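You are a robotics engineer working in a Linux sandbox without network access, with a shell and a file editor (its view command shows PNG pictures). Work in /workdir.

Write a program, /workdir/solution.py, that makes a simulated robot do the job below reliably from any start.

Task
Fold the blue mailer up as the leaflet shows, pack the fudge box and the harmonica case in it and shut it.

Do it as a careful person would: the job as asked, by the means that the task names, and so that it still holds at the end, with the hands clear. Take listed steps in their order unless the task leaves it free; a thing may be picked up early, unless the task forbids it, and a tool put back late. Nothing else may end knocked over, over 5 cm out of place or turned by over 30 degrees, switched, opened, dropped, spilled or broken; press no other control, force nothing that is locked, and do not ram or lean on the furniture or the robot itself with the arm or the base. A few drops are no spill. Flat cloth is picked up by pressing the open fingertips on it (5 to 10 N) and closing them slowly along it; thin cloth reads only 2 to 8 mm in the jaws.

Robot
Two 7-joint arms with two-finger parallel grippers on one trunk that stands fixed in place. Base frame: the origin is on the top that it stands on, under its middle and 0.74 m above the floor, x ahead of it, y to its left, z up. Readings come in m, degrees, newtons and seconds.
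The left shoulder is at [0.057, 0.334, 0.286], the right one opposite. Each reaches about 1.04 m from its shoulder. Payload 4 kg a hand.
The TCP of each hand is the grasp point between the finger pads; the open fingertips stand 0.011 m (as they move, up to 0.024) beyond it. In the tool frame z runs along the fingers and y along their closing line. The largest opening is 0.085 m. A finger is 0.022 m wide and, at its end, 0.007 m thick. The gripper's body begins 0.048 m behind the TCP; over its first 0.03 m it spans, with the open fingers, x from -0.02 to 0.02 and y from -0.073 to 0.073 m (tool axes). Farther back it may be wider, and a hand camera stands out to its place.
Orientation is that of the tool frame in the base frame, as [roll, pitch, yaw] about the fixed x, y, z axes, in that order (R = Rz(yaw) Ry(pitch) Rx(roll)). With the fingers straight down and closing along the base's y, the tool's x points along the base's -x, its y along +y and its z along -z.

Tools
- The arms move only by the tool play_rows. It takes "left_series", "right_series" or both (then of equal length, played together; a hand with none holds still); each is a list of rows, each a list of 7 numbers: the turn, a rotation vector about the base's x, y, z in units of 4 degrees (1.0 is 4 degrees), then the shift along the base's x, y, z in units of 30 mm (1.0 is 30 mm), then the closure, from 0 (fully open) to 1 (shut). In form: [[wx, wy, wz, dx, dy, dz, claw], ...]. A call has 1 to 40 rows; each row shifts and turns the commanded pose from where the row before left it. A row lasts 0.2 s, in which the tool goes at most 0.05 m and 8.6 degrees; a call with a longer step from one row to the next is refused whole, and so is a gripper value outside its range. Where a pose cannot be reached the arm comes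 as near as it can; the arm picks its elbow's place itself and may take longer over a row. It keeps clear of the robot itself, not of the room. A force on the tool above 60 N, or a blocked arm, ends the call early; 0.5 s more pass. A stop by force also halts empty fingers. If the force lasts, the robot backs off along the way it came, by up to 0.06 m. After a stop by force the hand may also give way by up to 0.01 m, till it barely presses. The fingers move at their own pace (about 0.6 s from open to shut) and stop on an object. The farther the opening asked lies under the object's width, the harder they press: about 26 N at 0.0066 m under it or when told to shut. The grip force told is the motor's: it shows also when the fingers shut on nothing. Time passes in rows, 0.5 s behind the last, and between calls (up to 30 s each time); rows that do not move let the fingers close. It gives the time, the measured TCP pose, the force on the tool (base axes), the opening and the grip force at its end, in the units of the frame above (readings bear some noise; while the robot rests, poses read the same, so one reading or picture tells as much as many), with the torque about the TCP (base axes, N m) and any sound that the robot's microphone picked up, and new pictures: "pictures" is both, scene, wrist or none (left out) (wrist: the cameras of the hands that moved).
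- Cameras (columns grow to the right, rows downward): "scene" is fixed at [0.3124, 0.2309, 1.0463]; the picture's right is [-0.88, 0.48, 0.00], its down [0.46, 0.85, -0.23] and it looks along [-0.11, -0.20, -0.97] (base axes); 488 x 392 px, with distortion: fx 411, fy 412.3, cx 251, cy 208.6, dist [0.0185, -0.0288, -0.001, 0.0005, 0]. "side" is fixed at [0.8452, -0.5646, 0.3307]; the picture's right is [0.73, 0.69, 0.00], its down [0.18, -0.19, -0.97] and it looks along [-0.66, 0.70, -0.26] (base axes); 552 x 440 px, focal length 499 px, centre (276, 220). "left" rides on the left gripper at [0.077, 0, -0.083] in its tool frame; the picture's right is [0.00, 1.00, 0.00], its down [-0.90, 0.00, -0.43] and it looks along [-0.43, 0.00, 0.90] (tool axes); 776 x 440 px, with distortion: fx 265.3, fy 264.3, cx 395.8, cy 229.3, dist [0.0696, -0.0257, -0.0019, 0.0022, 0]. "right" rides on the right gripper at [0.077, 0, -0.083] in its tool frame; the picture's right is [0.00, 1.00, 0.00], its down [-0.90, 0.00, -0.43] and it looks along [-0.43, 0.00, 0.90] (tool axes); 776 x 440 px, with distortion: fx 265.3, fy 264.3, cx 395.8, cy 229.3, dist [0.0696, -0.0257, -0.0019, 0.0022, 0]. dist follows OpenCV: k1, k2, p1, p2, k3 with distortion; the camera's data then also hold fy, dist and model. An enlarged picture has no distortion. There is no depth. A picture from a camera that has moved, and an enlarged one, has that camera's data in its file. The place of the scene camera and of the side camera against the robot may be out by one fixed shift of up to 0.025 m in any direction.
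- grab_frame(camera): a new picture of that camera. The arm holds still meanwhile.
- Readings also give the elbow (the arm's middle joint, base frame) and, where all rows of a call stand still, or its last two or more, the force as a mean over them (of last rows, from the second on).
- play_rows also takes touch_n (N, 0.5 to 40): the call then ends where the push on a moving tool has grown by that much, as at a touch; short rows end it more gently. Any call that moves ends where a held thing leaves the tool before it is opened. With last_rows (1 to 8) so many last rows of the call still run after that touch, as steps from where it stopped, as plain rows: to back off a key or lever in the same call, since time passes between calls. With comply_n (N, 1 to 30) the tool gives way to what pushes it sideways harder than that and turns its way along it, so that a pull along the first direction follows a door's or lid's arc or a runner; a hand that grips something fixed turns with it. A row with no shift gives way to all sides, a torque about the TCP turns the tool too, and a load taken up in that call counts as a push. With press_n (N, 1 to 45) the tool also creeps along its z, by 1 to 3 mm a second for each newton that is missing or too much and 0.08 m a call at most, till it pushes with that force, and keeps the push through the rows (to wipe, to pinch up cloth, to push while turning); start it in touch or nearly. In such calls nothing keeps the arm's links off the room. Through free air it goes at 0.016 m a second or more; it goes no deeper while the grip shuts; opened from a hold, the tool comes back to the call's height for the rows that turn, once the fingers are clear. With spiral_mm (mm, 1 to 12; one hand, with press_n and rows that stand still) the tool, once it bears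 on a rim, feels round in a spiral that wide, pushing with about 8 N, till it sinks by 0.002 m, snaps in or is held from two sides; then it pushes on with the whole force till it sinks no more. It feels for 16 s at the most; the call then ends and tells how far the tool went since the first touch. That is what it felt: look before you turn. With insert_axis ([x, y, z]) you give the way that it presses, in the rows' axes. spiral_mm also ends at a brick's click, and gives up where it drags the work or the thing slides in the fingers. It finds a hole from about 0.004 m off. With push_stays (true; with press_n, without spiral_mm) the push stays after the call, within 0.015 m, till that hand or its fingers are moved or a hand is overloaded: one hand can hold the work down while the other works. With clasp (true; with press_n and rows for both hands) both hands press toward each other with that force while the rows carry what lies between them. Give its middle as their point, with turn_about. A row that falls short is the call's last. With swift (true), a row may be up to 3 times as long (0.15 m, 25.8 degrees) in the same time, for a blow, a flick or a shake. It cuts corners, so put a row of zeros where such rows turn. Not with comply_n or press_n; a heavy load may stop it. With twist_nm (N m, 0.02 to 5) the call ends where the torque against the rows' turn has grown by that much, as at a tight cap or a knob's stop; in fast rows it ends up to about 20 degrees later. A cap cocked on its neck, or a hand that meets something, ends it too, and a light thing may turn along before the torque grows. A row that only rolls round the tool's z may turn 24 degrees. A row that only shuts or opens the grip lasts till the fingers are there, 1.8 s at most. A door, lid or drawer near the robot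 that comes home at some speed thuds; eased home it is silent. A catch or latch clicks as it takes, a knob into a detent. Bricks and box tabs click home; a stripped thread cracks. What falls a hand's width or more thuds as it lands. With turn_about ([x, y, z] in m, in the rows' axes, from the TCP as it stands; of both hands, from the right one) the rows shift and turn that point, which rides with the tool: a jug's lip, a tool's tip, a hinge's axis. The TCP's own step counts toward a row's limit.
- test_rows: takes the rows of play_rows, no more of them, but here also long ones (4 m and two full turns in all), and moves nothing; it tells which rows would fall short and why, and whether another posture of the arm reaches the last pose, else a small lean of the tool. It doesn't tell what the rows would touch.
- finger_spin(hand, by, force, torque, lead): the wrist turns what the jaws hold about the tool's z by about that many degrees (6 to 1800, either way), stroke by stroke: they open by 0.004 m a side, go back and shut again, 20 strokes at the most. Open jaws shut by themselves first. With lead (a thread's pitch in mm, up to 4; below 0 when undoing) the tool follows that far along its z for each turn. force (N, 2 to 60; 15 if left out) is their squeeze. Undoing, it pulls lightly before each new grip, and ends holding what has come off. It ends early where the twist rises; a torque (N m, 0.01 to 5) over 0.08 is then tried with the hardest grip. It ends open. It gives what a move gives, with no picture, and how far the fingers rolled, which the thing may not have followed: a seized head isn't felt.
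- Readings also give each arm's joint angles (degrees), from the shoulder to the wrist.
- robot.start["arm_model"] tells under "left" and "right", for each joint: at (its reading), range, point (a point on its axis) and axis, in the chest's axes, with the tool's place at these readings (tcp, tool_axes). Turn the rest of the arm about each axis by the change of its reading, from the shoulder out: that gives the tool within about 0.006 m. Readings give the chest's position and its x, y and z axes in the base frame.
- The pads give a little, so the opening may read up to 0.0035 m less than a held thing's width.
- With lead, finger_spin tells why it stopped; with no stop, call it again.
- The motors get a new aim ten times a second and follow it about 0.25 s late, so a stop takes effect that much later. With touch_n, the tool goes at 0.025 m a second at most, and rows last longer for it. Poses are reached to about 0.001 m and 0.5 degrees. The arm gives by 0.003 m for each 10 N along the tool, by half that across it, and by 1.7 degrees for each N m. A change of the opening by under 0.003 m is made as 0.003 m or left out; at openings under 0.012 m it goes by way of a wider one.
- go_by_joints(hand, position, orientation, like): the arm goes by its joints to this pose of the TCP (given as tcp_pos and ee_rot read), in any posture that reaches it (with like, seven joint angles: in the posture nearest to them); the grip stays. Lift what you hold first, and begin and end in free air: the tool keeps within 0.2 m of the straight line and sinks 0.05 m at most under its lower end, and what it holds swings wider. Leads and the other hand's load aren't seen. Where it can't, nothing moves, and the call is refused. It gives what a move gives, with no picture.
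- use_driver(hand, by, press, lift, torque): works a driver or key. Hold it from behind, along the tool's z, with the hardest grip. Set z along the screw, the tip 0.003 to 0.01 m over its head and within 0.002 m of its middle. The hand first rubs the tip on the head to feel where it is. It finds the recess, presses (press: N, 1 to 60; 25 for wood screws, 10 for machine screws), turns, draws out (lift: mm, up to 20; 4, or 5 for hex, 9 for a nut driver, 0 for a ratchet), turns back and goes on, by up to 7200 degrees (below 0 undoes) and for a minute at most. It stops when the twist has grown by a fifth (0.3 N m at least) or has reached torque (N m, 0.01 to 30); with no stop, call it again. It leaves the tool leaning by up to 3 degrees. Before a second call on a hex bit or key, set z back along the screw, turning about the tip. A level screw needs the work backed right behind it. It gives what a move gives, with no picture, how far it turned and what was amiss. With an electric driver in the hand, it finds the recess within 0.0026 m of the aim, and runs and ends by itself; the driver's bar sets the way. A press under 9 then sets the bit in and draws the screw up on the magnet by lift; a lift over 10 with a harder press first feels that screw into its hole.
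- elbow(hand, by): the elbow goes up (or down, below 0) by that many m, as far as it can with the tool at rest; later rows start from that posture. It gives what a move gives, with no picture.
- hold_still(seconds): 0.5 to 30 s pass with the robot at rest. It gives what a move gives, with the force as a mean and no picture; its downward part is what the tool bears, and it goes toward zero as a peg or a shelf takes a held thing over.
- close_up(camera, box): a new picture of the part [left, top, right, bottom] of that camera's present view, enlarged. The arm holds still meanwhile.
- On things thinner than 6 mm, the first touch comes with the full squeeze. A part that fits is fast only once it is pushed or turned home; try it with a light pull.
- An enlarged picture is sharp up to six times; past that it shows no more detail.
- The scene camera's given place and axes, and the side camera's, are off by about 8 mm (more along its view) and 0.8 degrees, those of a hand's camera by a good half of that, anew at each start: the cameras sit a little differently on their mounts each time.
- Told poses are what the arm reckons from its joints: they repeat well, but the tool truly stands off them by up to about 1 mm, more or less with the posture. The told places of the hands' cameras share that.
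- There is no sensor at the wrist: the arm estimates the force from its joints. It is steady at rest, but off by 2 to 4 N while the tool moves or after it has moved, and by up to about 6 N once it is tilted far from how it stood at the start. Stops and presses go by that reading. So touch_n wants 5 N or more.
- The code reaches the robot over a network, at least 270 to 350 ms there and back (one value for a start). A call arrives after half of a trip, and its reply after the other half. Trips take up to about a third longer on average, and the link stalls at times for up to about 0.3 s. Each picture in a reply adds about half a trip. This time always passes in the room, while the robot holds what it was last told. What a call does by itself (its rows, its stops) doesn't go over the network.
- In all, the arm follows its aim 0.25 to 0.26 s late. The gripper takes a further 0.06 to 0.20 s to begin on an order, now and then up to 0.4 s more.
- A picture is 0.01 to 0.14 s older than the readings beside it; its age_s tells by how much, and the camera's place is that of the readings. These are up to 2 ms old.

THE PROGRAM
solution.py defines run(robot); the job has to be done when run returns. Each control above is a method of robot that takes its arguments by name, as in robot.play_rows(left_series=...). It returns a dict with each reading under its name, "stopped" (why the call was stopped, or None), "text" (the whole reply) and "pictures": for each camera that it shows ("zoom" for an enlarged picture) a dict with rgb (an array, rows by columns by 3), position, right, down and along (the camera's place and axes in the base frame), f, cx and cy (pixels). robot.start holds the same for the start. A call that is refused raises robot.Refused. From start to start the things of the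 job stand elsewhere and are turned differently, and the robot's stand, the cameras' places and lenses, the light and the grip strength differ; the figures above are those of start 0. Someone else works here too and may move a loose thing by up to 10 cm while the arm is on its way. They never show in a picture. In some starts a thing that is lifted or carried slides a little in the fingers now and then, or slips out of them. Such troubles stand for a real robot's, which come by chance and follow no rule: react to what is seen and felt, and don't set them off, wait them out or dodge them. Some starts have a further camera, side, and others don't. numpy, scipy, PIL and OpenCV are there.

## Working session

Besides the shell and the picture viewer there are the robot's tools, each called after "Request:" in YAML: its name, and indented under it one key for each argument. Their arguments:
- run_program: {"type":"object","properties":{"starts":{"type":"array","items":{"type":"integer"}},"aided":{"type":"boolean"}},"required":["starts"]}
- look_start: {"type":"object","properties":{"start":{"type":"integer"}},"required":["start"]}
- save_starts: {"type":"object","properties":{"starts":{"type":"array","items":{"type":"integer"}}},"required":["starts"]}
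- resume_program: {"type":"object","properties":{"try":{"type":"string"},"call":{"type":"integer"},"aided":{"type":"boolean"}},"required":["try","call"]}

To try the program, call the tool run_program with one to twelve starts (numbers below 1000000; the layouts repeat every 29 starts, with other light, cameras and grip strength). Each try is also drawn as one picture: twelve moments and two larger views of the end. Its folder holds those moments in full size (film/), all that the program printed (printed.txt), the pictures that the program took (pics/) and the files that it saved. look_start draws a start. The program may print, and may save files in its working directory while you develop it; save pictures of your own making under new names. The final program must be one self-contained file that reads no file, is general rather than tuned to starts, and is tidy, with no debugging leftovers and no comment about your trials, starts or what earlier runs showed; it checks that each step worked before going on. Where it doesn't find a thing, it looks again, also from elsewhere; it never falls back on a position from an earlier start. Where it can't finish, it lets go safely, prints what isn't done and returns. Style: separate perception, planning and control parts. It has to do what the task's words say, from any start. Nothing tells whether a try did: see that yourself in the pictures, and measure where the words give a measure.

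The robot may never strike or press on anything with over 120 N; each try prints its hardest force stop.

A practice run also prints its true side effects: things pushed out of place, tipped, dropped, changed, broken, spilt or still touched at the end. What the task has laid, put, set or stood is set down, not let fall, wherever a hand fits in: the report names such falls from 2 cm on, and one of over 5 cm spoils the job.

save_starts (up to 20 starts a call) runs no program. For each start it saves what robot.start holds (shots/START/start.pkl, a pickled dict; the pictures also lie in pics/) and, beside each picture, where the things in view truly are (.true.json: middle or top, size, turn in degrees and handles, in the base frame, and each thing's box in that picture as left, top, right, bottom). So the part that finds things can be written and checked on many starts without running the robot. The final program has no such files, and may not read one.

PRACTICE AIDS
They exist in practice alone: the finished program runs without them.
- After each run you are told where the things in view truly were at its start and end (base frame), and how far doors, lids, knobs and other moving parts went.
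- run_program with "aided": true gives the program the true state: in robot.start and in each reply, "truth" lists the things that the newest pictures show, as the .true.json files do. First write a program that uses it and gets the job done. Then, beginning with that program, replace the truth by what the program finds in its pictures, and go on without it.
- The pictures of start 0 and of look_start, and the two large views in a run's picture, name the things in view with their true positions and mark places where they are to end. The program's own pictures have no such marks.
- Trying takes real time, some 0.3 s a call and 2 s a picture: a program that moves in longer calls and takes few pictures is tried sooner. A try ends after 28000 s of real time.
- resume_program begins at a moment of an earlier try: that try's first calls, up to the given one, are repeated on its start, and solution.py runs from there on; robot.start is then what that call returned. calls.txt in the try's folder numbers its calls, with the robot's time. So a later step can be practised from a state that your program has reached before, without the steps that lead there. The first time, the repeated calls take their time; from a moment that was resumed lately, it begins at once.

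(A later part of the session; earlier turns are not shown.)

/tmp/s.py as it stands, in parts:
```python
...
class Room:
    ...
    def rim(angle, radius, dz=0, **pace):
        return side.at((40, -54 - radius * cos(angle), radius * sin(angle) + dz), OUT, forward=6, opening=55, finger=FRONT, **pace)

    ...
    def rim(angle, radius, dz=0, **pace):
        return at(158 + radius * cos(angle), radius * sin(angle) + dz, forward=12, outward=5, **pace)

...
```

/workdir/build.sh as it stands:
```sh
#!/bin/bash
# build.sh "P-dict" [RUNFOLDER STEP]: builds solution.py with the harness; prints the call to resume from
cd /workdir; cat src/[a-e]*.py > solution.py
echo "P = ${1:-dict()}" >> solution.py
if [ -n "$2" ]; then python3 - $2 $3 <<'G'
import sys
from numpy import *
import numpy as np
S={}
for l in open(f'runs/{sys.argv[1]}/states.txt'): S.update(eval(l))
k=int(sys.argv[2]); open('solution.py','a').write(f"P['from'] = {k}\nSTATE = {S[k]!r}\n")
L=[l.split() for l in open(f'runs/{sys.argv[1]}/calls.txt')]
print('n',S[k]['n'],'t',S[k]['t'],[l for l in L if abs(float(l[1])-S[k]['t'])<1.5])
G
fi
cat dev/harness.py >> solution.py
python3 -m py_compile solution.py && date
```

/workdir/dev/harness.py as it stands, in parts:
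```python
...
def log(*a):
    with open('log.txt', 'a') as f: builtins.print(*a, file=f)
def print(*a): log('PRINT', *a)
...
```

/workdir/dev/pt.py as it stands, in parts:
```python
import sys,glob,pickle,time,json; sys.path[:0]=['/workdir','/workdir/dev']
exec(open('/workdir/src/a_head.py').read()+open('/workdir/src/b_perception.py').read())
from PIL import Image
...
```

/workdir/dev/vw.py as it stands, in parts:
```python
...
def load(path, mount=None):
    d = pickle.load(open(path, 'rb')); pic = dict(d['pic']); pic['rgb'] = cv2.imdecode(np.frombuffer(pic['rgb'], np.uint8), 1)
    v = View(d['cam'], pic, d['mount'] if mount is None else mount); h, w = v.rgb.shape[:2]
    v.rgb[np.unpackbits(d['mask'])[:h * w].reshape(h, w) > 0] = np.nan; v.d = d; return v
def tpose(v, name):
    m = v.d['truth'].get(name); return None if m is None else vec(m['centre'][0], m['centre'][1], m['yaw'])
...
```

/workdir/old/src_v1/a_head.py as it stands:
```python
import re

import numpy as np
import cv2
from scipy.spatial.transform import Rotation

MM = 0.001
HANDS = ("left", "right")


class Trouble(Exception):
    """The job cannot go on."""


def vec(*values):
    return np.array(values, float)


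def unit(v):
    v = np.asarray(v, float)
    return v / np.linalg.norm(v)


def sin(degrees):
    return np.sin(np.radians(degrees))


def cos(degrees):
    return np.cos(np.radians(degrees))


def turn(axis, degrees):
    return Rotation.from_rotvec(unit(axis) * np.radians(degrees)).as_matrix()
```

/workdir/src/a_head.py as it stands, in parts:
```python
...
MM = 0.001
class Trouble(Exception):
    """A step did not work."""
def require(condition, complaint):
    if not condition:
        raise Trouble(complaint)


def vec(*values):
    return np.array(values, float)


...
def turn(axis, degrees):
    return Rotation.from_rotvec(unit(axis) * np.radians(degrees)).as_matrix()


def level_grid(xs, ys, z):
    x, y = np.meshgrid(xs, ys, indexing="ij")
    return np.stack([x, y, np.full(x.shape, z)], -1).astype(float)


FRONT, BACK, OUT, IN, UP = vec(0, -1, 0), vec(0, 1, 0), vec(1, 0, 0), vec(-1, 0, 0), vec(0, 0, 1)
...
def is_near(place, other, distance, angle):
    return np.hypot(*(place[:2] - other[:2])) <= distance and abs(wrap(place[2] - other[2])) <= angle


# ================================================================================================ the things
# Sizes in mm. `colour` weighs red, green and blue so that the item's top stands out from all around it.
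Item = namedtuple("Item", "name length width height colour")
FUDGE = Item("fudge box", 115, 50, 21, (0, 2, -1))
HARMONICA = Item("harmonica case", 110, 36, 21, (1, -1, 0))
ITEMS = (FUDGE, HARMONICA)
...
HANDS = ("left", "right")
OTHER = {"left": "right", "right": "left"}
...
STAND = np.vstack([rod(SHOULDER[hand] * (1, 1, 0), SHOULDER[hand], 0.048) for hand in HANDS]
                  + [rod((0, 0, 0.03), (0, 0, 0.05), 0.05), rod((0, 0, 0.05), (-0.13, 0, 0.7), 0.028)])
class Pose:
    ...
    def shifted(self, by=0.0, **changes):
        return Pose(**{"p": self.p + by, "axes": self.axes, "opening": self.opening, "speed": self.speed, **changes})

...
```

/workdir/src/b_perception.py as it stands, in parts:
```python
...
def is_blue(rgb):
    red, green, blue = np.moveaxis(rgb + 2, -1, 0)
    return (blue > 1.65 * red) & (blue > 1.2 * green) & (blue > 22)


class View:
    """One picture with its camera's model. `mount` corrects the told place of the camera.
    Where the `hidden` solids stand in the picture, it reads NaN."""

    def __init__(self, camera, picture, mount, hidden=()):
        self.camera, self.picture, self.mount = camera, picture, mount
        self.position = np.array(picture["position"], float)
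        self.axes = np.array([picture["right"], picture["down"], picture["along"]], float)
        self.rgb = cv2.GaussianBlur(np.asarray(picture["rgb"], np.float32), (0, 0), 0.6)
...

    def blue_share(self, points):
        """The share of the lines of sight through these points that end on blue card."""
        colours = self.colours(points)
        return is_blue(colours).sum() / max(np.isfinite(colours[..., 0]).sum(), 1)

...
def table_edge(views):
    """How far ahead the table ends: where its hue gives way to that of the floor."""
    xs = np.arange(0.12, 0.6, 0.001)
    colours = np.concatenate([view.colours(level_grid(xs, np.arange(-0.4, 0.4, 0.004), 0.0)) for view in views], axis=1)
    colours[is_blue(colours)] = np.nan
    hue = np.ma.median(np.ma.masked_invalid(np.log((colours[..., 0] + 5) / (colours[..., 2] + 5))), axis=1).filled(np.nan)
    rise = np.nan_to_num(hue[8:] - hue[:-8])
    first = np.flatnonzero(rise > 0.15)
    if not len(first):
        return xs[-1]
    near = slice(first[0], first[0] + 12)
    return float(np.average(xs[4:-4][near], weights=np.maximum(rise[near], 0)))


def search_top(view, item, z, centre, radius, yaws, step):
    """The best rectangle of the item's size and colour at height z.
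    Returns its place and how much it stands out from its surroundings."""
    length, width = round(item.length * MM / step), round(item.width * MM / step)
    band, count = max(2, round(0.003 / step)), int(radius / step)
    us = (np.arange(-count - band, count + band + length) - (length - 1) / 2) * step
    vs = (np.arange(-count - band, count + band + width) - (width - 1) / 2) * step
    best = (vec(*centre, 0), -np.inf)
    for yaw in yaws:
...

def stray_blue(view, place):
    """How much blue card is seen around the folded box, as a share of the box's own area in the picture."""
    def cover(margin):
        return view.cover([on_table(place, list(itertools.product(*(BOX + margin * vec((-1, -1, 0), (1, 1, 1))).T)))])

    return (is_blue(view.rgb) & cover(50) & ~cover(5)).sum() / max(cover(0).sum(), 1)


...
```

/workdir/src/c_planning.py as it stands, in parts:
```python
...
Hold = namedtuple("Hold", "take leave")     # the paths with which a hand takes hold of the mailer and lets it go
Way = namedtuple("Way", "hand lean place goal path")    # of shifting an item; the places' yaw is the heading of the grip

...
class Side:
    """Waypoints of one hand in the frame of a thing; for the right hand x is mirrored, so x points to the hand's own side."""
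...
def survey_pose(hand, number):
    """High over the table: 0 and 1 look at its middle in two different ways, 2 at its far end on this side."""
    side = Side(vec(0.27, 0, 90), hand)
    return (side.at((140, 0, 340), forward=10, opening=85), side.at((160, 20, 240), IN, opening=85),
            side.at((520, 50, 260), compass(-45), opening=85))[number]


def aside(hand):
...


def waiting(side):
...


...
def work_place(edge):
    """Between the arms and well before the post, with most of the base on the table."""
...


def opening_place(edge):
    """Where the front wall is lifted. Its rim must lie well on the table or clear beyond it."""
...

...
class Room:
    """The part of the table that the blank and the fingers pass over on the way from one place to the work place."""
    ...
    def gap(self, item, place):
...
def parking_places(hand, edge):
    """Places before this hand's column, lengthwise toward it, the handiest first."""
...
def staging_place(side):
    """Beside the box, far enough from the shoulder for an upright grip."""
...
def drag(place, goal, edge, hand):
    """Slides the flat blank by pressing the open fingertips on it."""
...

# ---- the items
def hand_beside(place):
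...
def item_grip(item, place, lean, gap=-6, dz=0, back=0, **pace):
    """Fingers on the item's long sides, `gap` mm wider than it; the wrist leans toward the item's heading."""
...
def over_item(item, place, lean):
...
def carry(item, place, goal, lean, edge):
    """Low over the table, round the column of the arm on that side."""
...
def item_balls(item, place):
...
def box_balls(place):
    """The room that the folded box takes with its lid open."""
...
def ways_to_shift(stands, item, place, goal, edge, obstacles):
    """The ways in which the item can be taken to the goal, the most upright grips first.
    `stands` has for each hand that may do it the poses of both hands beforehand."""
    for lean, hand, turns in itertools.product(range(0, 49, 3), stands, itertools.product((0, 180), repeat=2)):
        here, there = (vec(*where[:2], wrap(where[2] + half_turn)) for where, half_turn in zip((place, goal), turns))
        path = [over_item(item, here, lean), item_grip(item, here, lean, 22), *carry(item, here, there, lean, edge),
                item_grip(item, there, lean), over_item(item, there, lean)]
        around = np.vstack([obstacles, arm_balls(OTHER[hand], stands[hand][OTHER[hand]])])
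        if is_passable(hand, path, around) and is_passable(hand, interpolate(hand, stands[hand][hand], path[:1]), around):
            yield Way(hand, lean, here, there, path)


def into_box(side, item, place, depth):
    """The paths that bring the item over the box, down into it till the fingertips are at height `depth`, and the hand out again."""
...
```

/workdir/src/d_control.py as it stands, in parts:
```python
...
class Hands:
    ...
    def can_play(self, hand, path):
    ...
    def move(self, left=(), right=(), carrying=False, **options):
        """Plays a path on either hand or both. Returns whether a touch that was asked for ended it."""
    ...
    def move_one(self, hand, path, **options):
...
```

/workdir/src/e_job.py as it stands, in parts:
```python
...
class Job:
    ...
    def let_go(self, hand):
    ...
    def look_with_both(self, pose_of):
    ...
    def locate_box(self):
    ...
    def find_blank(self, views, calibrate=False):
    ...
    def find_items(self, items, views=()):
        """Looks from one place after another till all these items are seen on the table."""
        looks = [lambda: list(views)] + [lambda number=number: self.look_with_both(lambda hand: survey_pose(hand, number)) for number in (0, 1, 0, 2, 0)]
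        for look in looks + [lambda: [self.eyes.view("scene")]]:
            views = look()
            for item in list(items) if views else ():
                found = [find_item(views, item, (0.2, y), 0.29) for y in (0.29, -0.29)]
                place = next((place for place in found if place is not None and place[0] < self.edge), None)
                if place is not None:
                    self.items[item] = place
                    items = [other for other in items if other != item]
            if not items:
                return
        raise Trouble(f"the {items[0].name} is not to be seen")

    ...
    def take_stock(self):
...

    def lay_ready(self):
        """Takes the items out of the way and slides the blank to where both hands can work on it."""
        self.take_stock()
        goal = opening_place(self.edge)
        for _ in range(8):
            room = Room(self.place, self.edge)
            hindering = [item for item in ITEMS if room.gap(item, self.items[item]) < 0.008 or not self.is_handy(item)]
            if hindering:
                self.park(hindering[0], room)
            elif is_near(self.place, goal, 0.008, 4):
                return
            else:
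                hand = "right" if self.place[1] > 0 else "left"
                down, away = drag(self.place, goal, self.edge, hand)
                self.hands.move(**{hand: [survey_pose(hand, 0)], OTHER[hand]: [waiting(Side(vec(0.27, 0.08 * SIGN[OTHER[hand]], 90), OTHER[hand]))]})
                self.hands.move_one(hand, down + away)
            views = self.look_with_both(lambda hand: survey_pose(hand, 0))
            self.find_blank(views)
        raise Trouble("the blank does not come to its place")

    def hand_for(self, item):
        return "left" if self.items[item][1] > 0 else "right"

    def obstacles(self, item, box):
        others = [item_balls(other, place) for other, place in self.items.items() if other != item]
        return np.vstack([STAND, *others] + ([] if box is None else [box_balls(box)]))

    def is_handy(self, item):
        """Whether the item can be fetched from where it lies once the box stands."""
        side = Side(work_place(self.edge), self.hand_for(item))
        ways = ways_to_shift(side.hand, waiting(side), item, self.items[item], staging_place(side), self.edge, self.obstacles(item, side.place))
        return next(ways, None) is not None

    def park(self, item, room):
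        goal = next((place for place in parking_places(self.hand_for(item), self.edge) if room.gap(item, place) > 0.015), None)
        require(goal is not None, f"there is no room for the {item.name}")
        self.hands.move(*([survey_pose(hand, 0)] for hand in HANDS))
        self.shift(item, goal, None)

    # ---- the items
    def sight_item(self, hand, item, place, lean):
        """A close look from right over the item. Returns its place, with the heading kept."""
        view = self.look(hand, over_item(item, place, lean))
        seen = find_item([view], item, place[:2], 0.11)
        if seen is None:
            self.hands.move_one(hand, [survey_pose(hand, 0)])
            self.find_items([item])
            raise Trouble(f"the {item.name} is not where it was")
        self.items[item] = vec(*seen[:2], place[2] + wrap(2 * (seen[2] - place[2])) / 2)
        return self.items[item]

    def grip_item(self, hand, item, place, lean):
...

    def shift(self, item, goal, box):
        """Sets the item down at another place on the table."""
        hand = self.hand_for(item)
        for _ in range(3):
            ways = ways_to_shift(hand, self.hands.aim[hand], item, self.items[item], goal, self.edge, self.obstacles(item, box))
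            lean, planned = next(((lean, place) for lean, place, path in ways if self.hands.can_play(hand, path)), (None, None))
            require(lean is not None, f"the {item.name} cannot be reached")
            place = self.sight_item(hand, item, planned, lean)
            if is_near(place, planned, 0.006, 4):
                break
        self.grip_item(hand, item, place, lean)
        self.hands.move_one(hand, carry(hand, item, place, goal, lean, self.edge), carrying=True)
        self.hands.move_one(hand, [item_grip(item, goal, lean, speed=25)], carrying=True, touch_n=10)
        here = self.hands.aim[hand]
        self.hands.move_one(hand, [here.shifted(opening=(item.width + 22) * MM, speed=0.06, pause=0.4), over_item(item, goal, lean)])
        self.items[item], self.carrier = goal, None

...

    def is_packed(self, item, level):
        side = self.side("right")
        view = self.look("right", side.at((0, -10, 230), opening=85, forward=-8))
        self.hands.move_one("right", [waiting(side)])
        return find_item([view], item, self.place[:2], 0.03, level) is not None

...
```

```bash
cd /workdir; python3 - <<'E'
p='src/e_job.py'; s=open(p).read()
a=s.index('    def lay_ready'); b=s.index('    # ---- the items')
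s=s[:a]+'''    def lay_ready(self):
        """Takes the items out of the way and slides the blank to where both hands can work on it."""
        self.take_stock()
        goal = opening_place(self.edge)
        for _ in range(8):
            room, arrived = Room(self.place, self.edge), is_near(self.place, goal, 0.008, 4)
            hindering = [item for item in ITEMS if room.gap(item, self.items[item]) < 0.008 or arrived and not self.is_handy(item)]
            if hindering:
                self.park(hindering[0], room)
            elif arrived:
                return
            else:
                hand = OTHER[hand_beside(self.place)]
                down, away = drag(self.place, goal, self.edge, hand)
                self.hands.move(**{hand: [survey_pose(hand, 0)], OTHER[hand]: [aside(OTHER[hand])]})
                self.hands.move_one(hand, down + away)
                self.hands.move_one(hand, [survey_pose(hand, 0)])
            self.find_blank(self.look_with_both(lambda hand: survey_pose(hand, 0)))
        raise Trouble("the blank does not come to its place")

    def ways(self, item, goal, stands, obstacles=STAND):
        others = [item_balls(other, place) for other, place in self.items.items() if other != item]
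        return ways_to_shift(stands, item, self.items[item], goal, self.edge, np.vstack([obstacles, *others]))

    def ways_to_stage(self, item, box):
        hand = hand_beside(self.items[item])
        stands = {hand: {hand: waiting(Side(box, hand)), OTHER[hand]: aside(OTHER[hand])}}
        return self.ways(item, staging_place(Side(box, hand)), stands, np.vstack([STAND, box_balls(box)]))

    def is_handy(self, item):
        """Whether the item can be fetched with ease from where it lies once the box stands."""
        way = next(self.ways_to_stage(item, work_place(self.edge)), None)
        return way is not None and way.lean <= 30

    def park(self, item, room):
        hand = hand_beside(self.items[item])
        goal = next((place for place in parking_places(hand, self.edge) if room.gap(item, place) > 0.015), None)
        require(goal is not None, f"there is no room for the {item.name}")
        stands = {each: {each: survey_pose(each, 0), OTHER[each]: aside(OTHER[each])} for each in (hand, OTHER[hand])}
        self.shift(item, lambda: self.ways(item, goal, stands))

'''+s[b:]
a=s.index('    def shift('); b=s.index('    def is_packed')
s=s[:a]+'''    def shift(self, item, ways):
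        """Sets the item down at another place on the table, in the first of the `ways` that the arm can go."""
        for _ in range(3):
            way = next((way for way in ways() if self.try_way(way)), None)
            require(way is not None, f"the {item.name} cannot be reached")
            place = self.sight_item(way.hand, item, way.place, way.lean)
            if is_near(place, way.place, 0.008, 5):
                break
        hand, lean, goal = way.hand, way.lean, way.goal
        self.grip_item(hand, item, place, lean)
        self.hands.move_one(hand, carry(item, place, goal, lean, self.edge), carrying=True)
        self.hands.move_one(hand, [item_grip(item, goal, lean, speed=25)], carrying=True, touch_n=10)
        here = self.hands.aim[hand]
        self.hands.move_one(hand, [here.shifted(opening=(item.width + 22) * MM, speed=0.06, pause=0.4), over_item(item, goal, lean)])
        self.items[item], self.carrier = goal, None
        self.hands.move_one(hand, [way.stand[hand]])

    def try_way(self, way):
        for hand in (OTHER[way.hand], way.hand):
            if np.linalg.norm(self.hands.aim[hand].p - way.stand[hand].p) > 0.005:
                self.hands.move_one(hand, [way.stand[hand]])
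        return self.hands.can_play(way.hand, way.path)

    def pack(self, item, level, depth):
        """Lays the item on what is `level` mm high in the box."""
        for hand in HANDS:
            self.let_go(hand)
        self.locate_box()
        hand = hand_beside(self.items[item])
        side = self.side(hand)
        self.shift(item, lambda: self.ways_to_stage(item, self.place))
        place = self.sight_item(hand, item, staging_place(side), 0)
        self.grip_item(hand, item, place, 0)
        over, down, away = into_box(side, item, place, depth)
        self.hands.move_one(hand, over + down, carrying=True)
        self.hands.move_one(hand, away)
        self.carrier = None
        require(self.is_packed(item, level), f"the {item.name} is not in the box")
        del self.items[item]

'''+s[b:]
open(p,'w').write(s)
p='src/c_planning.py'; s=open(p).read()
s=s.replace('"hand lean place goal path")','"hand stand lean place goal path")').replace('yield Way(hand, lean,','yield Way(hand, stands[hand], lean,')
open(p,'w').write(s)
E
grep -n "def item_grip" -A4 src/c_planning.py; grep -n "can_play" -A6 src/d_control.py; grep -rn "short" runs/*/log.txt | cut -c1-300 | head -5
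```

```text
403:def item_grip(item, place, lean, gap=-6, dz=0, back=0, **pace):
404-    """Fingers on the item's long sides, `gap` mm wider than it; the wrist leans toward the item's heading."""
405-    pose = Side(place).at((0, 0, 3 + 11 * sin(lean) + dz if lean else 12 + dz), OUT, outward=lean, opening=item.width + gap, **pace)
406-    return pose.shifted(-pose.axes[:, 2] * back * MM, pause=pose.pause)
407-
35:    def can_play(self, hand, path):
36-        poses = [self.aim[hand]] + interpolate(hand, self.aim[hand], [pose.shifted(speed=1.0) for pose in path])
37-        picks = np.unique(np.linspace(0, len(poses) - 1, 41).round().astype(int))
38-        reply = self.robot.test_rows(**{hand + "_series": self.rows([poses[k] for k in picks])})
39-        return "short by" not in reply["text"]
40-
41-    def paired(self, paths):
runs/017_start12/log.txt:2:   TXT right hand out of reach, approached as far as the arm can: row 4 (row 4: joint 6, 7 at its end (1 is at the shoulder); short by 0.009 m and 3.0 degrees)
runs/017_start12/log.txt:19:   TXT right hand out of reach, approached as far as the arm can: row 4 (row 4: joint 2, 6, 7 at its end (1 is at the shoulder); short by 0.003 m and 2.0 degrees)
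runs/017_start12/log.txt:22:   TXT right hand out of reach, approached as far as the arm can: row 1 (row 1: joint 2, 6, 7 at its end (1 is at the shoulder); short by 0.004 m and 2.0 degrees)
runs/022_start10/log.txt:3:   TXT left hand out of reach, approached as far as the arm can: row 6 (row 6: joint 6, 7 at its end (1 is at the shoulder); short by 0.004 m and 7.0 degrees)
runs/022_start10/log.txt:5:   TXT left hand out of reach, approached as far as the arm can: row 1 (row 1: joint 6, 7 at its end (1 is at the shoulder); short by 0.006 m and 7.0 degrees)
```

```bash
cd /workdir; python3 - <<'E'
p='src/a_head.py'; s=open(p).read()
s=s.replace('''# Sizes in mm. `colour` weighs red, green and blue so that the item's top stands out from all around it.
Item = namedtuple("Item", "name length width height colour")
FUDGE = Item("fudge box", 115, 50, 21, (0, 2, -1))
HARMONICA = Item("harmonica case", 110, 36, 21, (1, -1, 0))''','''# Sizes in mm. `colour` weighs red, green and blue so that the item's top stands out from all around it;
# `warmth` is the range by which its top is warmer in colour than the table.
Item = namedtuple("Item", "name length width height colour warmth")
FUDGE = Item("fudge box", 115, 50, 21, (0, 2, -1), (0.08, 0.4))
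HARMONICA = Item("harmonica case", 110, 36, 21, (1, -1, 0), (0.5, 5))''')
open(p,'w').write(s)
p='src/b_perception.py'; s=open(p).read()
s=s.replace('''class View:''','''def warmth(rgb):
    return np.log((rgb[..., 0] + 5) / (rgb[..., 2] + 5))


class View:''')
s=s.replace('''    def blue_share(self''','''    def table_warmth(self):
        colours = self.colours(level_grid(np.arange(0, 0.3, 0.005), np.arange(-0.46, 0.55, 0.005), 0.0))
        return np.ma.median(np.ma.masked_invalid(warmth(colours[~is_blue(colours)])))

    def blue_share(self''')
s=s.replace("np.ma.masked_invalid(np.log((colours[..., 0] + 5) / (colours[..., 2] + 5)))","np.ma.masked_invalid(warmth(colours))")
a=s.index('def search_top('); b=s.index('def stray_blue')
s=s[:a]+'''def search_top(view, item, z, centre, reach, yaws, step):
    """The best rectangle of the item's size and colour at height z, within `reach` (x, y) of the centre.
    Returns its place and how much it stands out from its surroundings."""
    length, width = round(item.length * MM / step), round(item.width * MM / step)
    band, count = max(2, round(0.003 / step)), int(np.hypot(*reach) / step)
    us = (np.arange(-count - band, count + band + length) - (length - 1) / 2) * step
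    vs = (np.arange(-count - band, count + band + width) - (width - 1) / 2) * step
    shifts = level_grid(*[np.arange(-count, count + 1) * step] * 2, 0.0)
    least, most = view.table_warmth() + vec(*item.warmth)
    best = (vec(*centre, 0), -np.inf)
    for yaw in yaws:
        axes = turn(UP, yaw)
        colours = view.colours(level_grid(us, vs, 0.0) @ axes.T + vec(*centre, z))
        seen, warm = np.isfinite(colours[..., 0]), warmth(colours)
        layers = (colours @ vec(*item.colour), colours.mean(-1), (warm > least) & (warm < most), seen)
        sums = [cv2.integral(np.where(seen, layer, 0).astype(float)) for layer in layers]

        def means(u0, u1, v0, v1):
            size = (u1 - u0) * (v1 - v0)
            u0, u1, v0, v1 = (slice(band + k, band + k + 2 * count + 1) for k in (u0, u1, v0, v1))
            *totals, area = (s[u1, v1] - s[u0, v1] - s[u1, v0] + s[u0, v0] for s in sums)
            return np.where(area > 0.4 * size, totals / np.maximum(area, 1), np.nan)

        tint, light, alike = means(0, length, 0, width)
        rims = (means(0, band, 0, width), means(length - band, length, 0, width),
                means(0, length, 0, band), means(0, length, width - band, width))
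        around = (means(-band, 0, 0, width), means(length, length + band, 0, width),
                  means(0, length, -band, 0), means(0, length, width, width + band))
        steps = np.nan_to_num([((rim[0] + tint) / 2 - out[0]) / (light + 25) for rim, out in zip(rims, around)], nan=-1.0)
        offsets = (shifts @ axes.T)[..., :2]
        allowed = (alike > 0.6) & np.all(np.abs(offsets) <= reach, -1)
        score = np.where(allowed, (steps.min(0) + 0.5 * np.minimum(steps, 0.6).mean(0)) / 1.5, -1)
        i, j = np.unravel_index(score.argmax(), score.shape)
        if score[i, j] > best[1]:
            best = (vec(*(centre + offsets[i, j]), yaw), score[i, j])
    return best


def find_item(views, item, centre, reach, level=0.0):
    """Where the item lies flat on something `level` mm high, or None."""
    z = (level + item.height) * MM
    found = []
    for view in views:
        rough, _ = search_top(view, item, z, centre, reach, range(0, 180, 6), 0.003)
        found.append(search_top(view, item, z, rough[:2], (0.008, 0.008), rough[2] + np.arange(-6, 6.1, 1), 0.001))
    place, contrast = max(found, key=lambda pair: pair[1])
    return place if contrast > 0.1 else None


'''+s[b:]
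open(p,'w').write(s)
p='src/e_job.py'; s=open(p).read()
s=s.replace('''                found = [find_item(views, item, (0.2, y), 0.29) for y in (0.29, -0.29)]
                place = next((place for place in found if place is not None and place[0] < self.edge), None)
''','''                place = find_item(views, item, ((self.edge - 0.05) / 2, 0), ((self.edge + 0.05) / 2, 0.56))
''')
s=s.replace("item, place[:2], 0.11)","item, place[:2], (0.11, 0.11))").replace("self.place[:2], 0.03, level)","self.place[:2], (0.03, 0.03), level)")
open(p,'w').write(s)
E
cat > /tmp/it.py <<'E'
exec(open('/workdir/dev/vw.py').read().split("if __name__")[0])
import time
for folder in sys.argv[1:]:
  V=[load(f'/workdir/runs/{folder}/view{k:03d}.pkl') for k in (1,2,3,4)]
  V[0].d['truth']=V[3].d['truth']
  for item in ITEMS:
    T=tpose(V[3],item.name); out=[]; t=time.time()
    for v in V:
        r,_=search_top(v,item,.021,(.16,0),(.21,.56),range(0,180,6),.003); p,c=search_top(v,item,.021,r[:2],(.008,.008),r[2]+np.arange(-6,6.1),.001)
        e=p-T; e[2]=(e[2]+90)%180-90; out.append(f'{c:.2f}({e[0]*1000:.0f},{e[1]*1000:.0f},{e[2]:.0f})')
    print(folder,item.name[:5],*out,'%.1fs'%(time.time()-t))
E
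python3 /tmp/it.py 046_start2 046_start11 046_start15 046_start24
```

```text
046_start2 fudge 0.09(5,0,0) 0.09(9,3,3) 0.03(48,854,-88) 0.14(-2,3,1) 6.3s
046_start2 harmo 0.38(3,-4,-1) 0.32(3,-18,13) 0.27(4,-4,0) -1.00(-695,-1013,87) 6.4s
046_start11 fudge 0.12(-5,-18,25) 0.32(2,-4,0) 0.04(364,192,88) 0.43(3,2,0) 6.8s
046_start11 harmo 0.36(1,0,1) 0.01(146,-269,-48) 0.27(-1,14,1) 0.00(140,-961,-48) 6.1s
046_start15 fudge 0.12(4,8,1) 0.19(-2,7,0) 0.03(191,437,-43) 0.17(-1,4,1) 6.2s
046_start15 harmo 0.29(5,3,0) 0.31(5,-2,0) 0.36(4,-2,0) -1.00(-457,-779,80) 6.2s
046_start24 fudge 0.04(-183,580,-45) 0.23(-4,10,0) 0.01(-1,887,7) 0.22(-7,1,1) 6.7s
046_start24 harmo 0.02(-358,-53,-64) 0.34(-3,1,-2) 0.46(-1,-1,0) 0.03(-368,-330,-66) 7.8s
```

```bash
cd /workdir; sed -i 's/(0, 2, -1), (0.08, 0.4))/(2, 1, -2), (0.07, 0.45))/; s/(1, -1, 0), (0.5, 5))/(1, -1, 0), (0.3, 5))/' src/a_head.py; python3 /tmp/it.py 046_start2 046_start11 046_start15 046_start24; python3 dev/vw.py 046_start24 1,2,3,4 0.8
```

```text
046_start2 fudge 0.16(5,0,1) 0.20(7,1,0) 0.02(78,854,-89) 0.17(-2,4,1) 7.6s
046_start2 harmo 0.38(3,-4,-1) 0.32(3,-18,13) 0.27(4,-4,0) -0.74(126,-408,15) 8.4s
046_start11 fudge 0.20(2,-16,22) 0.46(2,-4,0) 0.04(334,347,18) 0.61(3,2,0) 7.6s
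046_start11 harmo 0.36(1,0,1) 0.01(146,-269,-48) 0.27(-1,14,1) 0.08(30,-1015,46) 8.0s
046_start15 fudge 0.21(4,8,0) 0.30(-1,6,0) 0.04(183,415,11) 0.29(-1,4,1) 7.9s
046_start15 harmo 0.29(5,3,0) 0.31(5,-2,0) 0.36(4,-2,0) 0.01(335,-198,-88) 7.8s
046_start24 fudge 0.16(-17,-0,22) 0.38(-4,10,0) 0.08(-217,559,-65) 0.38(-7,1,1) 7.5s
046_start24 harmo 0.30(-0,-4,0) 0.34(-3,1,-2) 0.46(-1,-1,0) 0.04(-366,-335,-72) 8.0s
```

View /workdir/v/a.png

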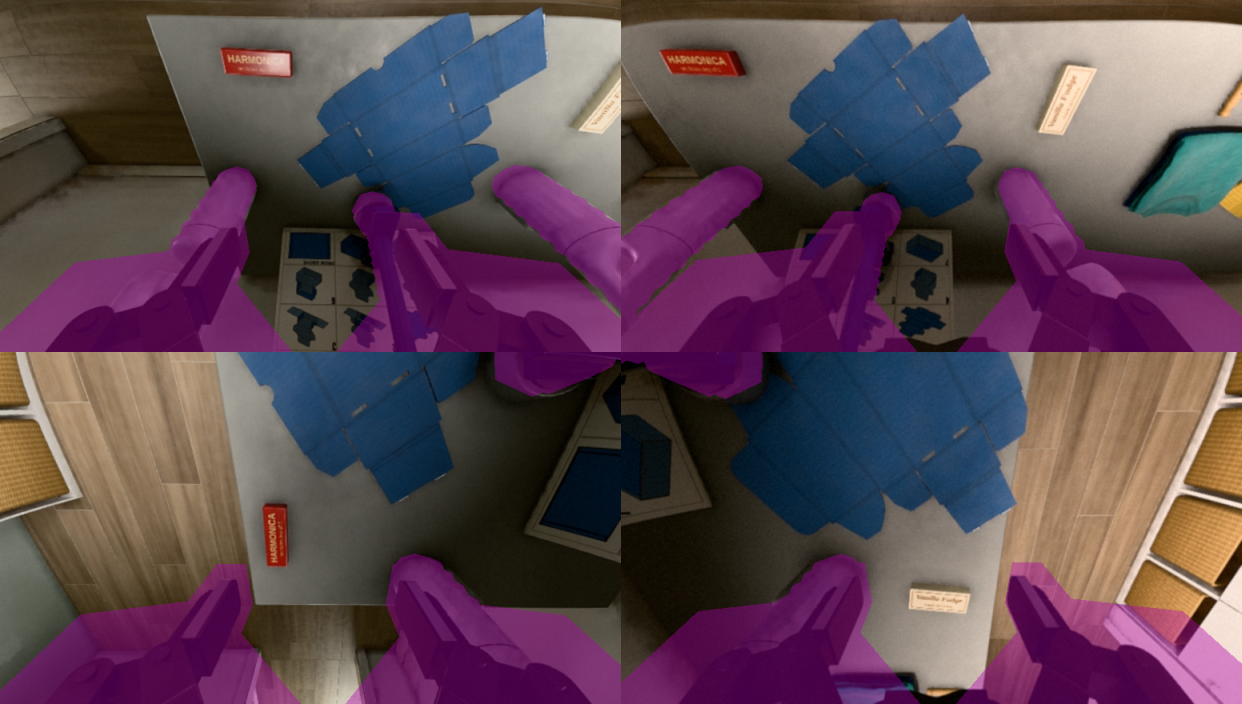

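```bash
cd /workdir; sed -i 's/contrast > 0.1 else/contrast > 0.12 else/' src/b_perception.py; ./build.sh "dict(to=2,tries=1,lenient=1,txt=400,live=1)"
```

```text
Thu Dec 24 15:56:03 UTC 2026
```

Request:
run_program:
  starts: [2,6,19]
  aided: true

```text
start 2: the program ran to its end; ended at 199 s after 60 calls; force stops 0; side effects: none; picture: runs/047_start2/film.png
truly, at the start (base frame, m): blue mailer middle [0.226, 0.034, 0.002], turned 107.0 degrees; fudge box middle [0.174, -0.298, 0.011], turned -90.0 degrees; blue mailer inside top [0.222, 0.033, 0.003], turned 107.0 degrees; harmonica case middle [0.246, 0.406, 0.011], turned -93.0 degrees; blue mailer left front ear middle [0.339, -0.045, 0.002], turned to -0.0 degrees (shut 90.0, open 0.0); blue mailer left wall top middle [0.272, -0.116, 0.002], turned to 0.0 degrees (shut 90.0, open 0.0); blue mailer left outer wall middle [0.261, -0.082, 0.002], turned to -0.0 degrees (shut 90.0, open 0.0); blue mailer left inner wall middle [0.282, -0.15, 0.002], turned to 0.0 degrees (shut 90.0, open 0.0); blue mailer front wall middle [0.309, 0.059, 0.002], turned to 0.0 degrees (shut 90.0, open 0.0); blue mailer right front ear middle [0.276, 0.163, 0.002], turned to -0.0 degrees (shut 90.0, open 0.0); blue mailer left back ear middle [0.176, -0.095, 0.002], turned to 0.0 degrees (shut 90.0, open 0.0); blue mailer right inner wall middle [0.171, 0.218, 0.002], turned to 0.0 degrees (shut 90.0, open 0.0); blue mailer back wall middle [0.143, 0.009, 0.002], turned to -0.0 degrees (shut 90.0, open 0.0); blue mailer right wall top middle [0.181, 0.184, 0.002], turned to 0.0 degrees (shut 90.0, open 0.0); blue mailer right outer wall middle [0.191, 0.15, 0.002], turned to -0.0 degrees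 (shut 90.0, open 0.0); blue mailer left lid wing middle [0.091, -0.112, 0.002], turned to 0.0 degrees (shut 90.0, open 0.0)
truly, at the end (base frame, m): blue mailer middle [0.231, 0.017, 0.002], turned 104.0 degrees; fudge box middle [0.174, -0.298, 0.011], turned -90.0 degrees; blue mailer inside top [0.227, 0.016, 0.003], turned 104.0 degrees; harmonica case middle [0.246, 0.406, 0.011], turned -93.0 degrees; blue mailer right front ear middle [0.288, 0.143, 0.002], turned to 0.0 degrees (shut 90.0, open 0.0); blue mailer left wall top middle [0.268, -0.135, 0.002], turned to -0.0 degrees (shut 90.0, open 0.0); blue mailer left inner wall middle [0.276, -0.169, 0.002], turned to -0.0 degrees (shut 90.0, open 0.0); blue mailer left outer wall middle [0.259, -0.1, 0.002], turned to 0.0 degrees (shut 90.0, open 0.0); blue mailer right outer wall middle [0.203, 0.135, 0.002], turned to 0.0 degrees (shut 90.0, open 0.0); blue mailer right wall top middle [0.194, 0.17, 0.002], turned to -0.0 degrees (shut 90.0, open 0.0); blue mailer left front ear middle [0.339, -0.069, 0.002], turned to 0.1 degrees (shut 90.0, open 0.0); blue mailer right inner wall middle [0.186, 0.204, 0.002], turned to -0.0 degrees (shut 90.0, open 0.0); blue mailer left back ear middle [0.174, -0.108, 0.002], turned to 0.2 degrees (shut 90.0, open 0.0); blue mailer front wall middle [0.315, 0.037, 0.002], turned to 0.1 degrees (shut 90.0, open 0.0); blue mailer right back ear middle [0.123, 0.103, 0.002], turned to 0.0 degrees (shut 90.0, open 0.0); blue mailer left lid wing middle [0.088, -0.121, 0.002], turned to 0.0 degrees (shut 90.0, open 0.0)
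truly, parts that move: blue mailer left front ear turns from 90 (shut) to 0 (open) degrees: -0 at the start, -0 to 0.1 on the way, 0.1 at the end; blue mailer left wall top turns from 90 (shut) to 0 (open) degrees: 0 at the start, 0 to 0 on the way, -0 at the end; blue mailer left outer wall turns from 90 (shut) to 0 (open) degrees: -0 at the start, -0 to 0.1 on the way, 0 at the end; blue mailer left inner wall turns from 90 (shut) to 0 (open) degrees: 0 at the start, 0 to 0 on the way, -0 at the end; blue mailer front wall turns from 90 (shut) to 0 (open) degrees: 0 at the start, 0 to 0.1 on the way, 0.1 at the end; blue mailer right front ear turns from 90 (shut) to 0 (open) degrees: -0 at the start, -0 to -0 on the way, 0 at the end; blue mailer left back ear turns from 90 (shut) to 0 (open) degrees: 0 at the start, 0 to 0.2 on the way, 0.2 at the end; blue mailer right inner wall turns from 90 (shut) to 0 (open) degrees: 0 at the start, 0 to 0 on the way, -0 at the end

start 6: the program ran to its end; ended at 267 s after 79 calls; force stops 0; side effects: gift box left inner is still touched; picture: runs/047_start6/film.png
truly, at the start (base frame, m): blue mailer middle [0.166, 0.154, 0.002], turned 88.0 degrees; fudge box middle [0.069, -0.172, 0.011], turned -34.0 degrees; blue mailer inside top [0.162, 0.154, 0.003], turned 88.0 degrees; harmonica case middle [0.257, 0.479, 0.011], turned 123.0 degrees; blue mailer left front ear middle [0.247, 0.042, 0.002], turned to -0.0 degrees (shut 90.0, open 0.0); blue mailer front wall middle [0.252, 0.151, 0.002], turned to 0.0 degrees (shut 90.0, open 0.0); blue mailer left outer wall middle [0.162, 0.033, 0.002], turned to -0.0 degrees (shut 90.0, open 0.0); blue mailer left wall top middle [0.161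, -0.003, 0.002], turned to 0.0 degrees (shut 90.0, open 0.0); blue mailer right front ear middle [0.255, 0.26, 0.002], turned to -0.0 degrees (shut 90.0, open 0.0); blue mailer left inner wall middle [0.16, -0.038, 0.002], turned to 0.0 degrees (shut 90.0, open 0.0); blue mailer right outer wall middle [0.17, 0.275, 0.002], turned to -0.0 degrees (shut 90.0, open 0.0); blue mailer left back ear middle [0.077, 0.048, 0.002], turned to 0.0 degrees (shut 90.0, open 0.0); blue mailer back wall middle [0.079, 0.157, 0.002], turned to -0.0 degrees (shut 90.0, open 0.0); blue mailer right wall top middle [0.171, 0.311, 0.002], turned to 0.0 degrees (shut 90.0, open 0.0); blue mailer right inner wall middle [0.173, 0.346, 0.002], turned to 0.0 degrees (shut 90.0, open 0.0); blue mailer right back ear middle [0.085, 0.266, 0.002], turned to 0.0 degrees (shut 90.0, open 0.0)
truly, at the end (base frame, m): blue mailer middle [0.269, 0.014, 0.002], turned 90.0 degrees; fudge box middle [0.264, -0.319, 0.011], turned 4.0 degrees; blue mailer inside top [0.265, 0.014, 0.003], turned 90.0 degrees; harmonica case middle [0.257, 0.479, 0.011], turned 123.0 degrees; blue mailer left inner wall middle [0.269, -0.178, 0.001], turned to 0.4 degrees (shut 90.0, open 0.0); blue mailer left wall top middle [0.269, -0.143, 0.002], turned to -0.4 degrees (shut 90.0, open 0.0); blue mailer left outer wall middle [0.269, -0.107, 0.002], turned to -0.0 degrees (shut 90.0, open 0.0); blue mailer left back ear middle [0.193, -0.095, 0.024], turned to 0.6 degrees (shut 90.0, open 0.0); blue mailer left front ear middle [0.351, -0.095, 0.016], turned to -0.1 degrees (shut 90.0, open 0.0); blue mailer left lid wing middle [0.133, -0.087, 0.085], turned to 0.6 degrees (shut 90.0, open 0.0); blue mailer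 right lid wing middle [0.133, 0.115, 0.085], turned to 0.4 degrees (shut 90.0, open 0.0); blue mailer right back ear middle [0.194, 0.123, 0.024], turned to 0.7 degrees (shut 90.0, open 0.0); blue mailer right outer wall middle [0.269, 0.135, 0.002], turned to 0.3 degrees (shut 90.0, open 0.0); blue mailer right wall top middle [0.269, 0.171, 0.002], turned to 0.0 degrees (shut 90.0, open 0.0); blue mailer right front ear middle [0.351, 0.123, 0.016], turned to -0.2 degrees (shut 90.0, open 0.0); blue mailer back wall middle [0.192, 0.014, 0.025], turned to 45.4 degrees (shut 90.0, open 0.0)
truly, parts that move: blue mailer left front ear turns from 90 (shut) to 0 (open) degrees: -0 at the start, -0.1 to 0.4 on the way, -0.1 at the end; blue mailer front wall turns from 90 (shut) to 0 (open) degrees: 0 at the start, -6.5 to 81.7 on the way, 27.8 at the end; blue mailer left outer wall turns from 90 (shut) to 0 (open) degrees: -0 at the start, -0 to 0.8 on the way, -0 at the end; blue mailer left wall top turns from 90 (shut) to 0 (open) degrees: 0 at the start, -0.4 to 0.3 on the way, -0.4 at the end; blue mailer right front ear turns from 90 (shut) to 0 (open) degrees: -0 at the start, -0.2 to -0 on the way, -0.2 at the end; blue mailer left inner wall turns from 90 (shut) to 0 (open) degrees: 0 at the start, 0 to 0.4 on the way, 0.4 at the end; blue mailer right outer wall turns from 90 (shut) to 0 (open) degrees: -0 at the start, -0 to 0.7 on the way, 0.3 at the end; blue mailer left back ear turns from 90 (shut) to 0 (open) degrees: 0 at the start, 0 to 0.6 on the way, 0.6 at the end

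start 19: the program ran to its end; ended at 221 s after 65 calls; force stops 0; side effects: gift box left inner is still touched; picture: runs/047_start19/film.png
truly, at the start (base frame, m): blue mailer middle [0.242, 0.064, 0.002], turned 95.0 degrees; fudge box middle [0.004, -0.212, 0.011], turned 74.0 degrees; blue mailer inside top [0.238, 0.063, 0.003], turned 95.0 degrees; harmonica case middle [0.236, 0.364, 0.011], turned 4.0 degrees; blue mailer left front ear middle [0.335, -0.038, 0.002], turned to -0.0 degrees (shut 90.0, open 0.0); blue mailer front wall middle [0.328, 0.071, 0.002], turned to 0.0 degrees (shut 90.0, open 0.0); blue mailer left outer wall middle [0.252, -0.057, 0.002], turned to -0.0 degrees (shut 90.0, open 0.0); blue mailer left wall top middle [0.255, -0.093, 0.002], turned to 0.0 degrees (shut 90.0, open 0.0); blue mailer left inner wall middle [0.257, -0.128, 0.002], turned to 0.0 degrees (shut 90.0, open 0.0); blue mailer right front ear middle [0.318, 0.179, 0.002], turned to -0.0 degrees (shut 90.0, open 0.0); blue mailer left back ear middle [0.166, -0.052, 0.002], turned to 0.0 degrees (shut 90.0, open 0.0); blue mailer back wall middle [0.155, 0.057, 0.002], turned to -0.0 degrees (shut 90.0, open 0.0); blue mailer right outer wall middle [0.232, 0.184, 0.002], turned to -0.0 degrees (shut 90.0, open 0.0); blue mailer right wall top middle [0.229, 0.22, 0.002], turned to 0.0 degrees (shut 90.0, open 0.0); blue mailer right inner wall middle [0.226, 0.255, 0.002], turned to 0.0 degrees (shut 90.0, open 0.0); blue mailer right back ear middle [0.148, 0.165, 0.002], turned to 0.0 degrees (shut 90.0, open 0.0)
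truly, at the end (base frame, m): blue mailer middle [0.269, 0.01, 0.002], turned 90.0 degrees; fudge box middle [0.264, -0.319, 0.011], turned 4.0 degrees; blue mailer inside top [0.265, 0.01, 0.003], turned 90.0 degrees; harmonica case middle [0.236, 0.364, 0.011], turned 4.0 degrees; blue mailer left inner wall middle [0.269, -0.183, 0.001], turned to 0.5 degrees (shut 90.0, open 0.0); blue mailer left wall top middle [0.269, -0.147, 0.002], turned to -0.5 degrees (shut 90.0, open 0.0); blue mailer left outer wall middle [0.269, -0.111, 0.002], turned to -0.0 degrees (shut 90.0, open 0.0); blue mailer left back ear middle [0.193, -0.099, 0.024], turned to 0.9 degrees (shut 90.0, open 0.0); blue mailer left front ear middle [0.35, -0.099, 0.016], turned to 0.2 degrees (shut 90.0, open 0.0); blue mailer left lid wing middle [0.133, -0.091, 0.086], turned to 0.7 degrees (shut 90.0, open 0.0); blue mailer right lid wing middle [0.133, 0.111, 0.086], turned to 0.4 degrees (shut 90.0, open 0.0); blue mailer right back ear middle [0.193, 0.118, 0.024], turned to 0.6 degrees (shut 90.0, open 0.0); blue mailer right outer wall middle [0.269, 0.131, 0.002], turned to 0.4 degrees (shut 90.0, open 0.0); blue mailer right wall top middle [0.269, 0.166, 0.002], turned to -0.0 degrees (shut 90.0, open 0.0); blue mailer right front ear middle [0.35, 0.118, 0.016], turned to 0.0 degrees (shut 90.0, open 0.0); blue mailer back wall middle [0.192, 0.01, 0.025], turned to 45.6 degrees (shut 90.0, open 0.0)
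truly, parts that move: blue mailer left front ear turns from 90 (shut) to 0 (open) degrees: -0 at the start, -0 to 0.3 on the way, 0.2 at the end; blue mailer front wall turns from 90 (shut) to 0 (open) degrees: 0 at the start, -6.8 to 81.8 on the way, 27.9 at the end; blue mailer left outer wall turns from 90 (shut) to 0 (open) degrees: -0 at the start, -0 to 0.6 on the way, -0 at the end; blue mailer left wall top turns from 90 (shut) to 0 (open) degrees: 0 at the start, -0.5 to 0 on the way, -0.5 at the end; blue mailer left inner wall turns from 90 (shut) to 0 (open) degrees: 0 at the start, 0 to 0.5 on the way, 0.5 at the end; blue mailer right front ear turns from 90 (shut) to 0 (open) degrees: -0 at the start, -0 to -0 on the way, 0 at the end; blue mailer left back ear turns from 90 (shut) to 0 (open) degrees: 0 at the start, 0 to 0.9 on the way, 0.9 at the end; blue mailer back wall turns from 90 (shut) to 0 (open) degrees: -0 at the start, -0.1 to 97.4 on the way, 45.6 at the end
```

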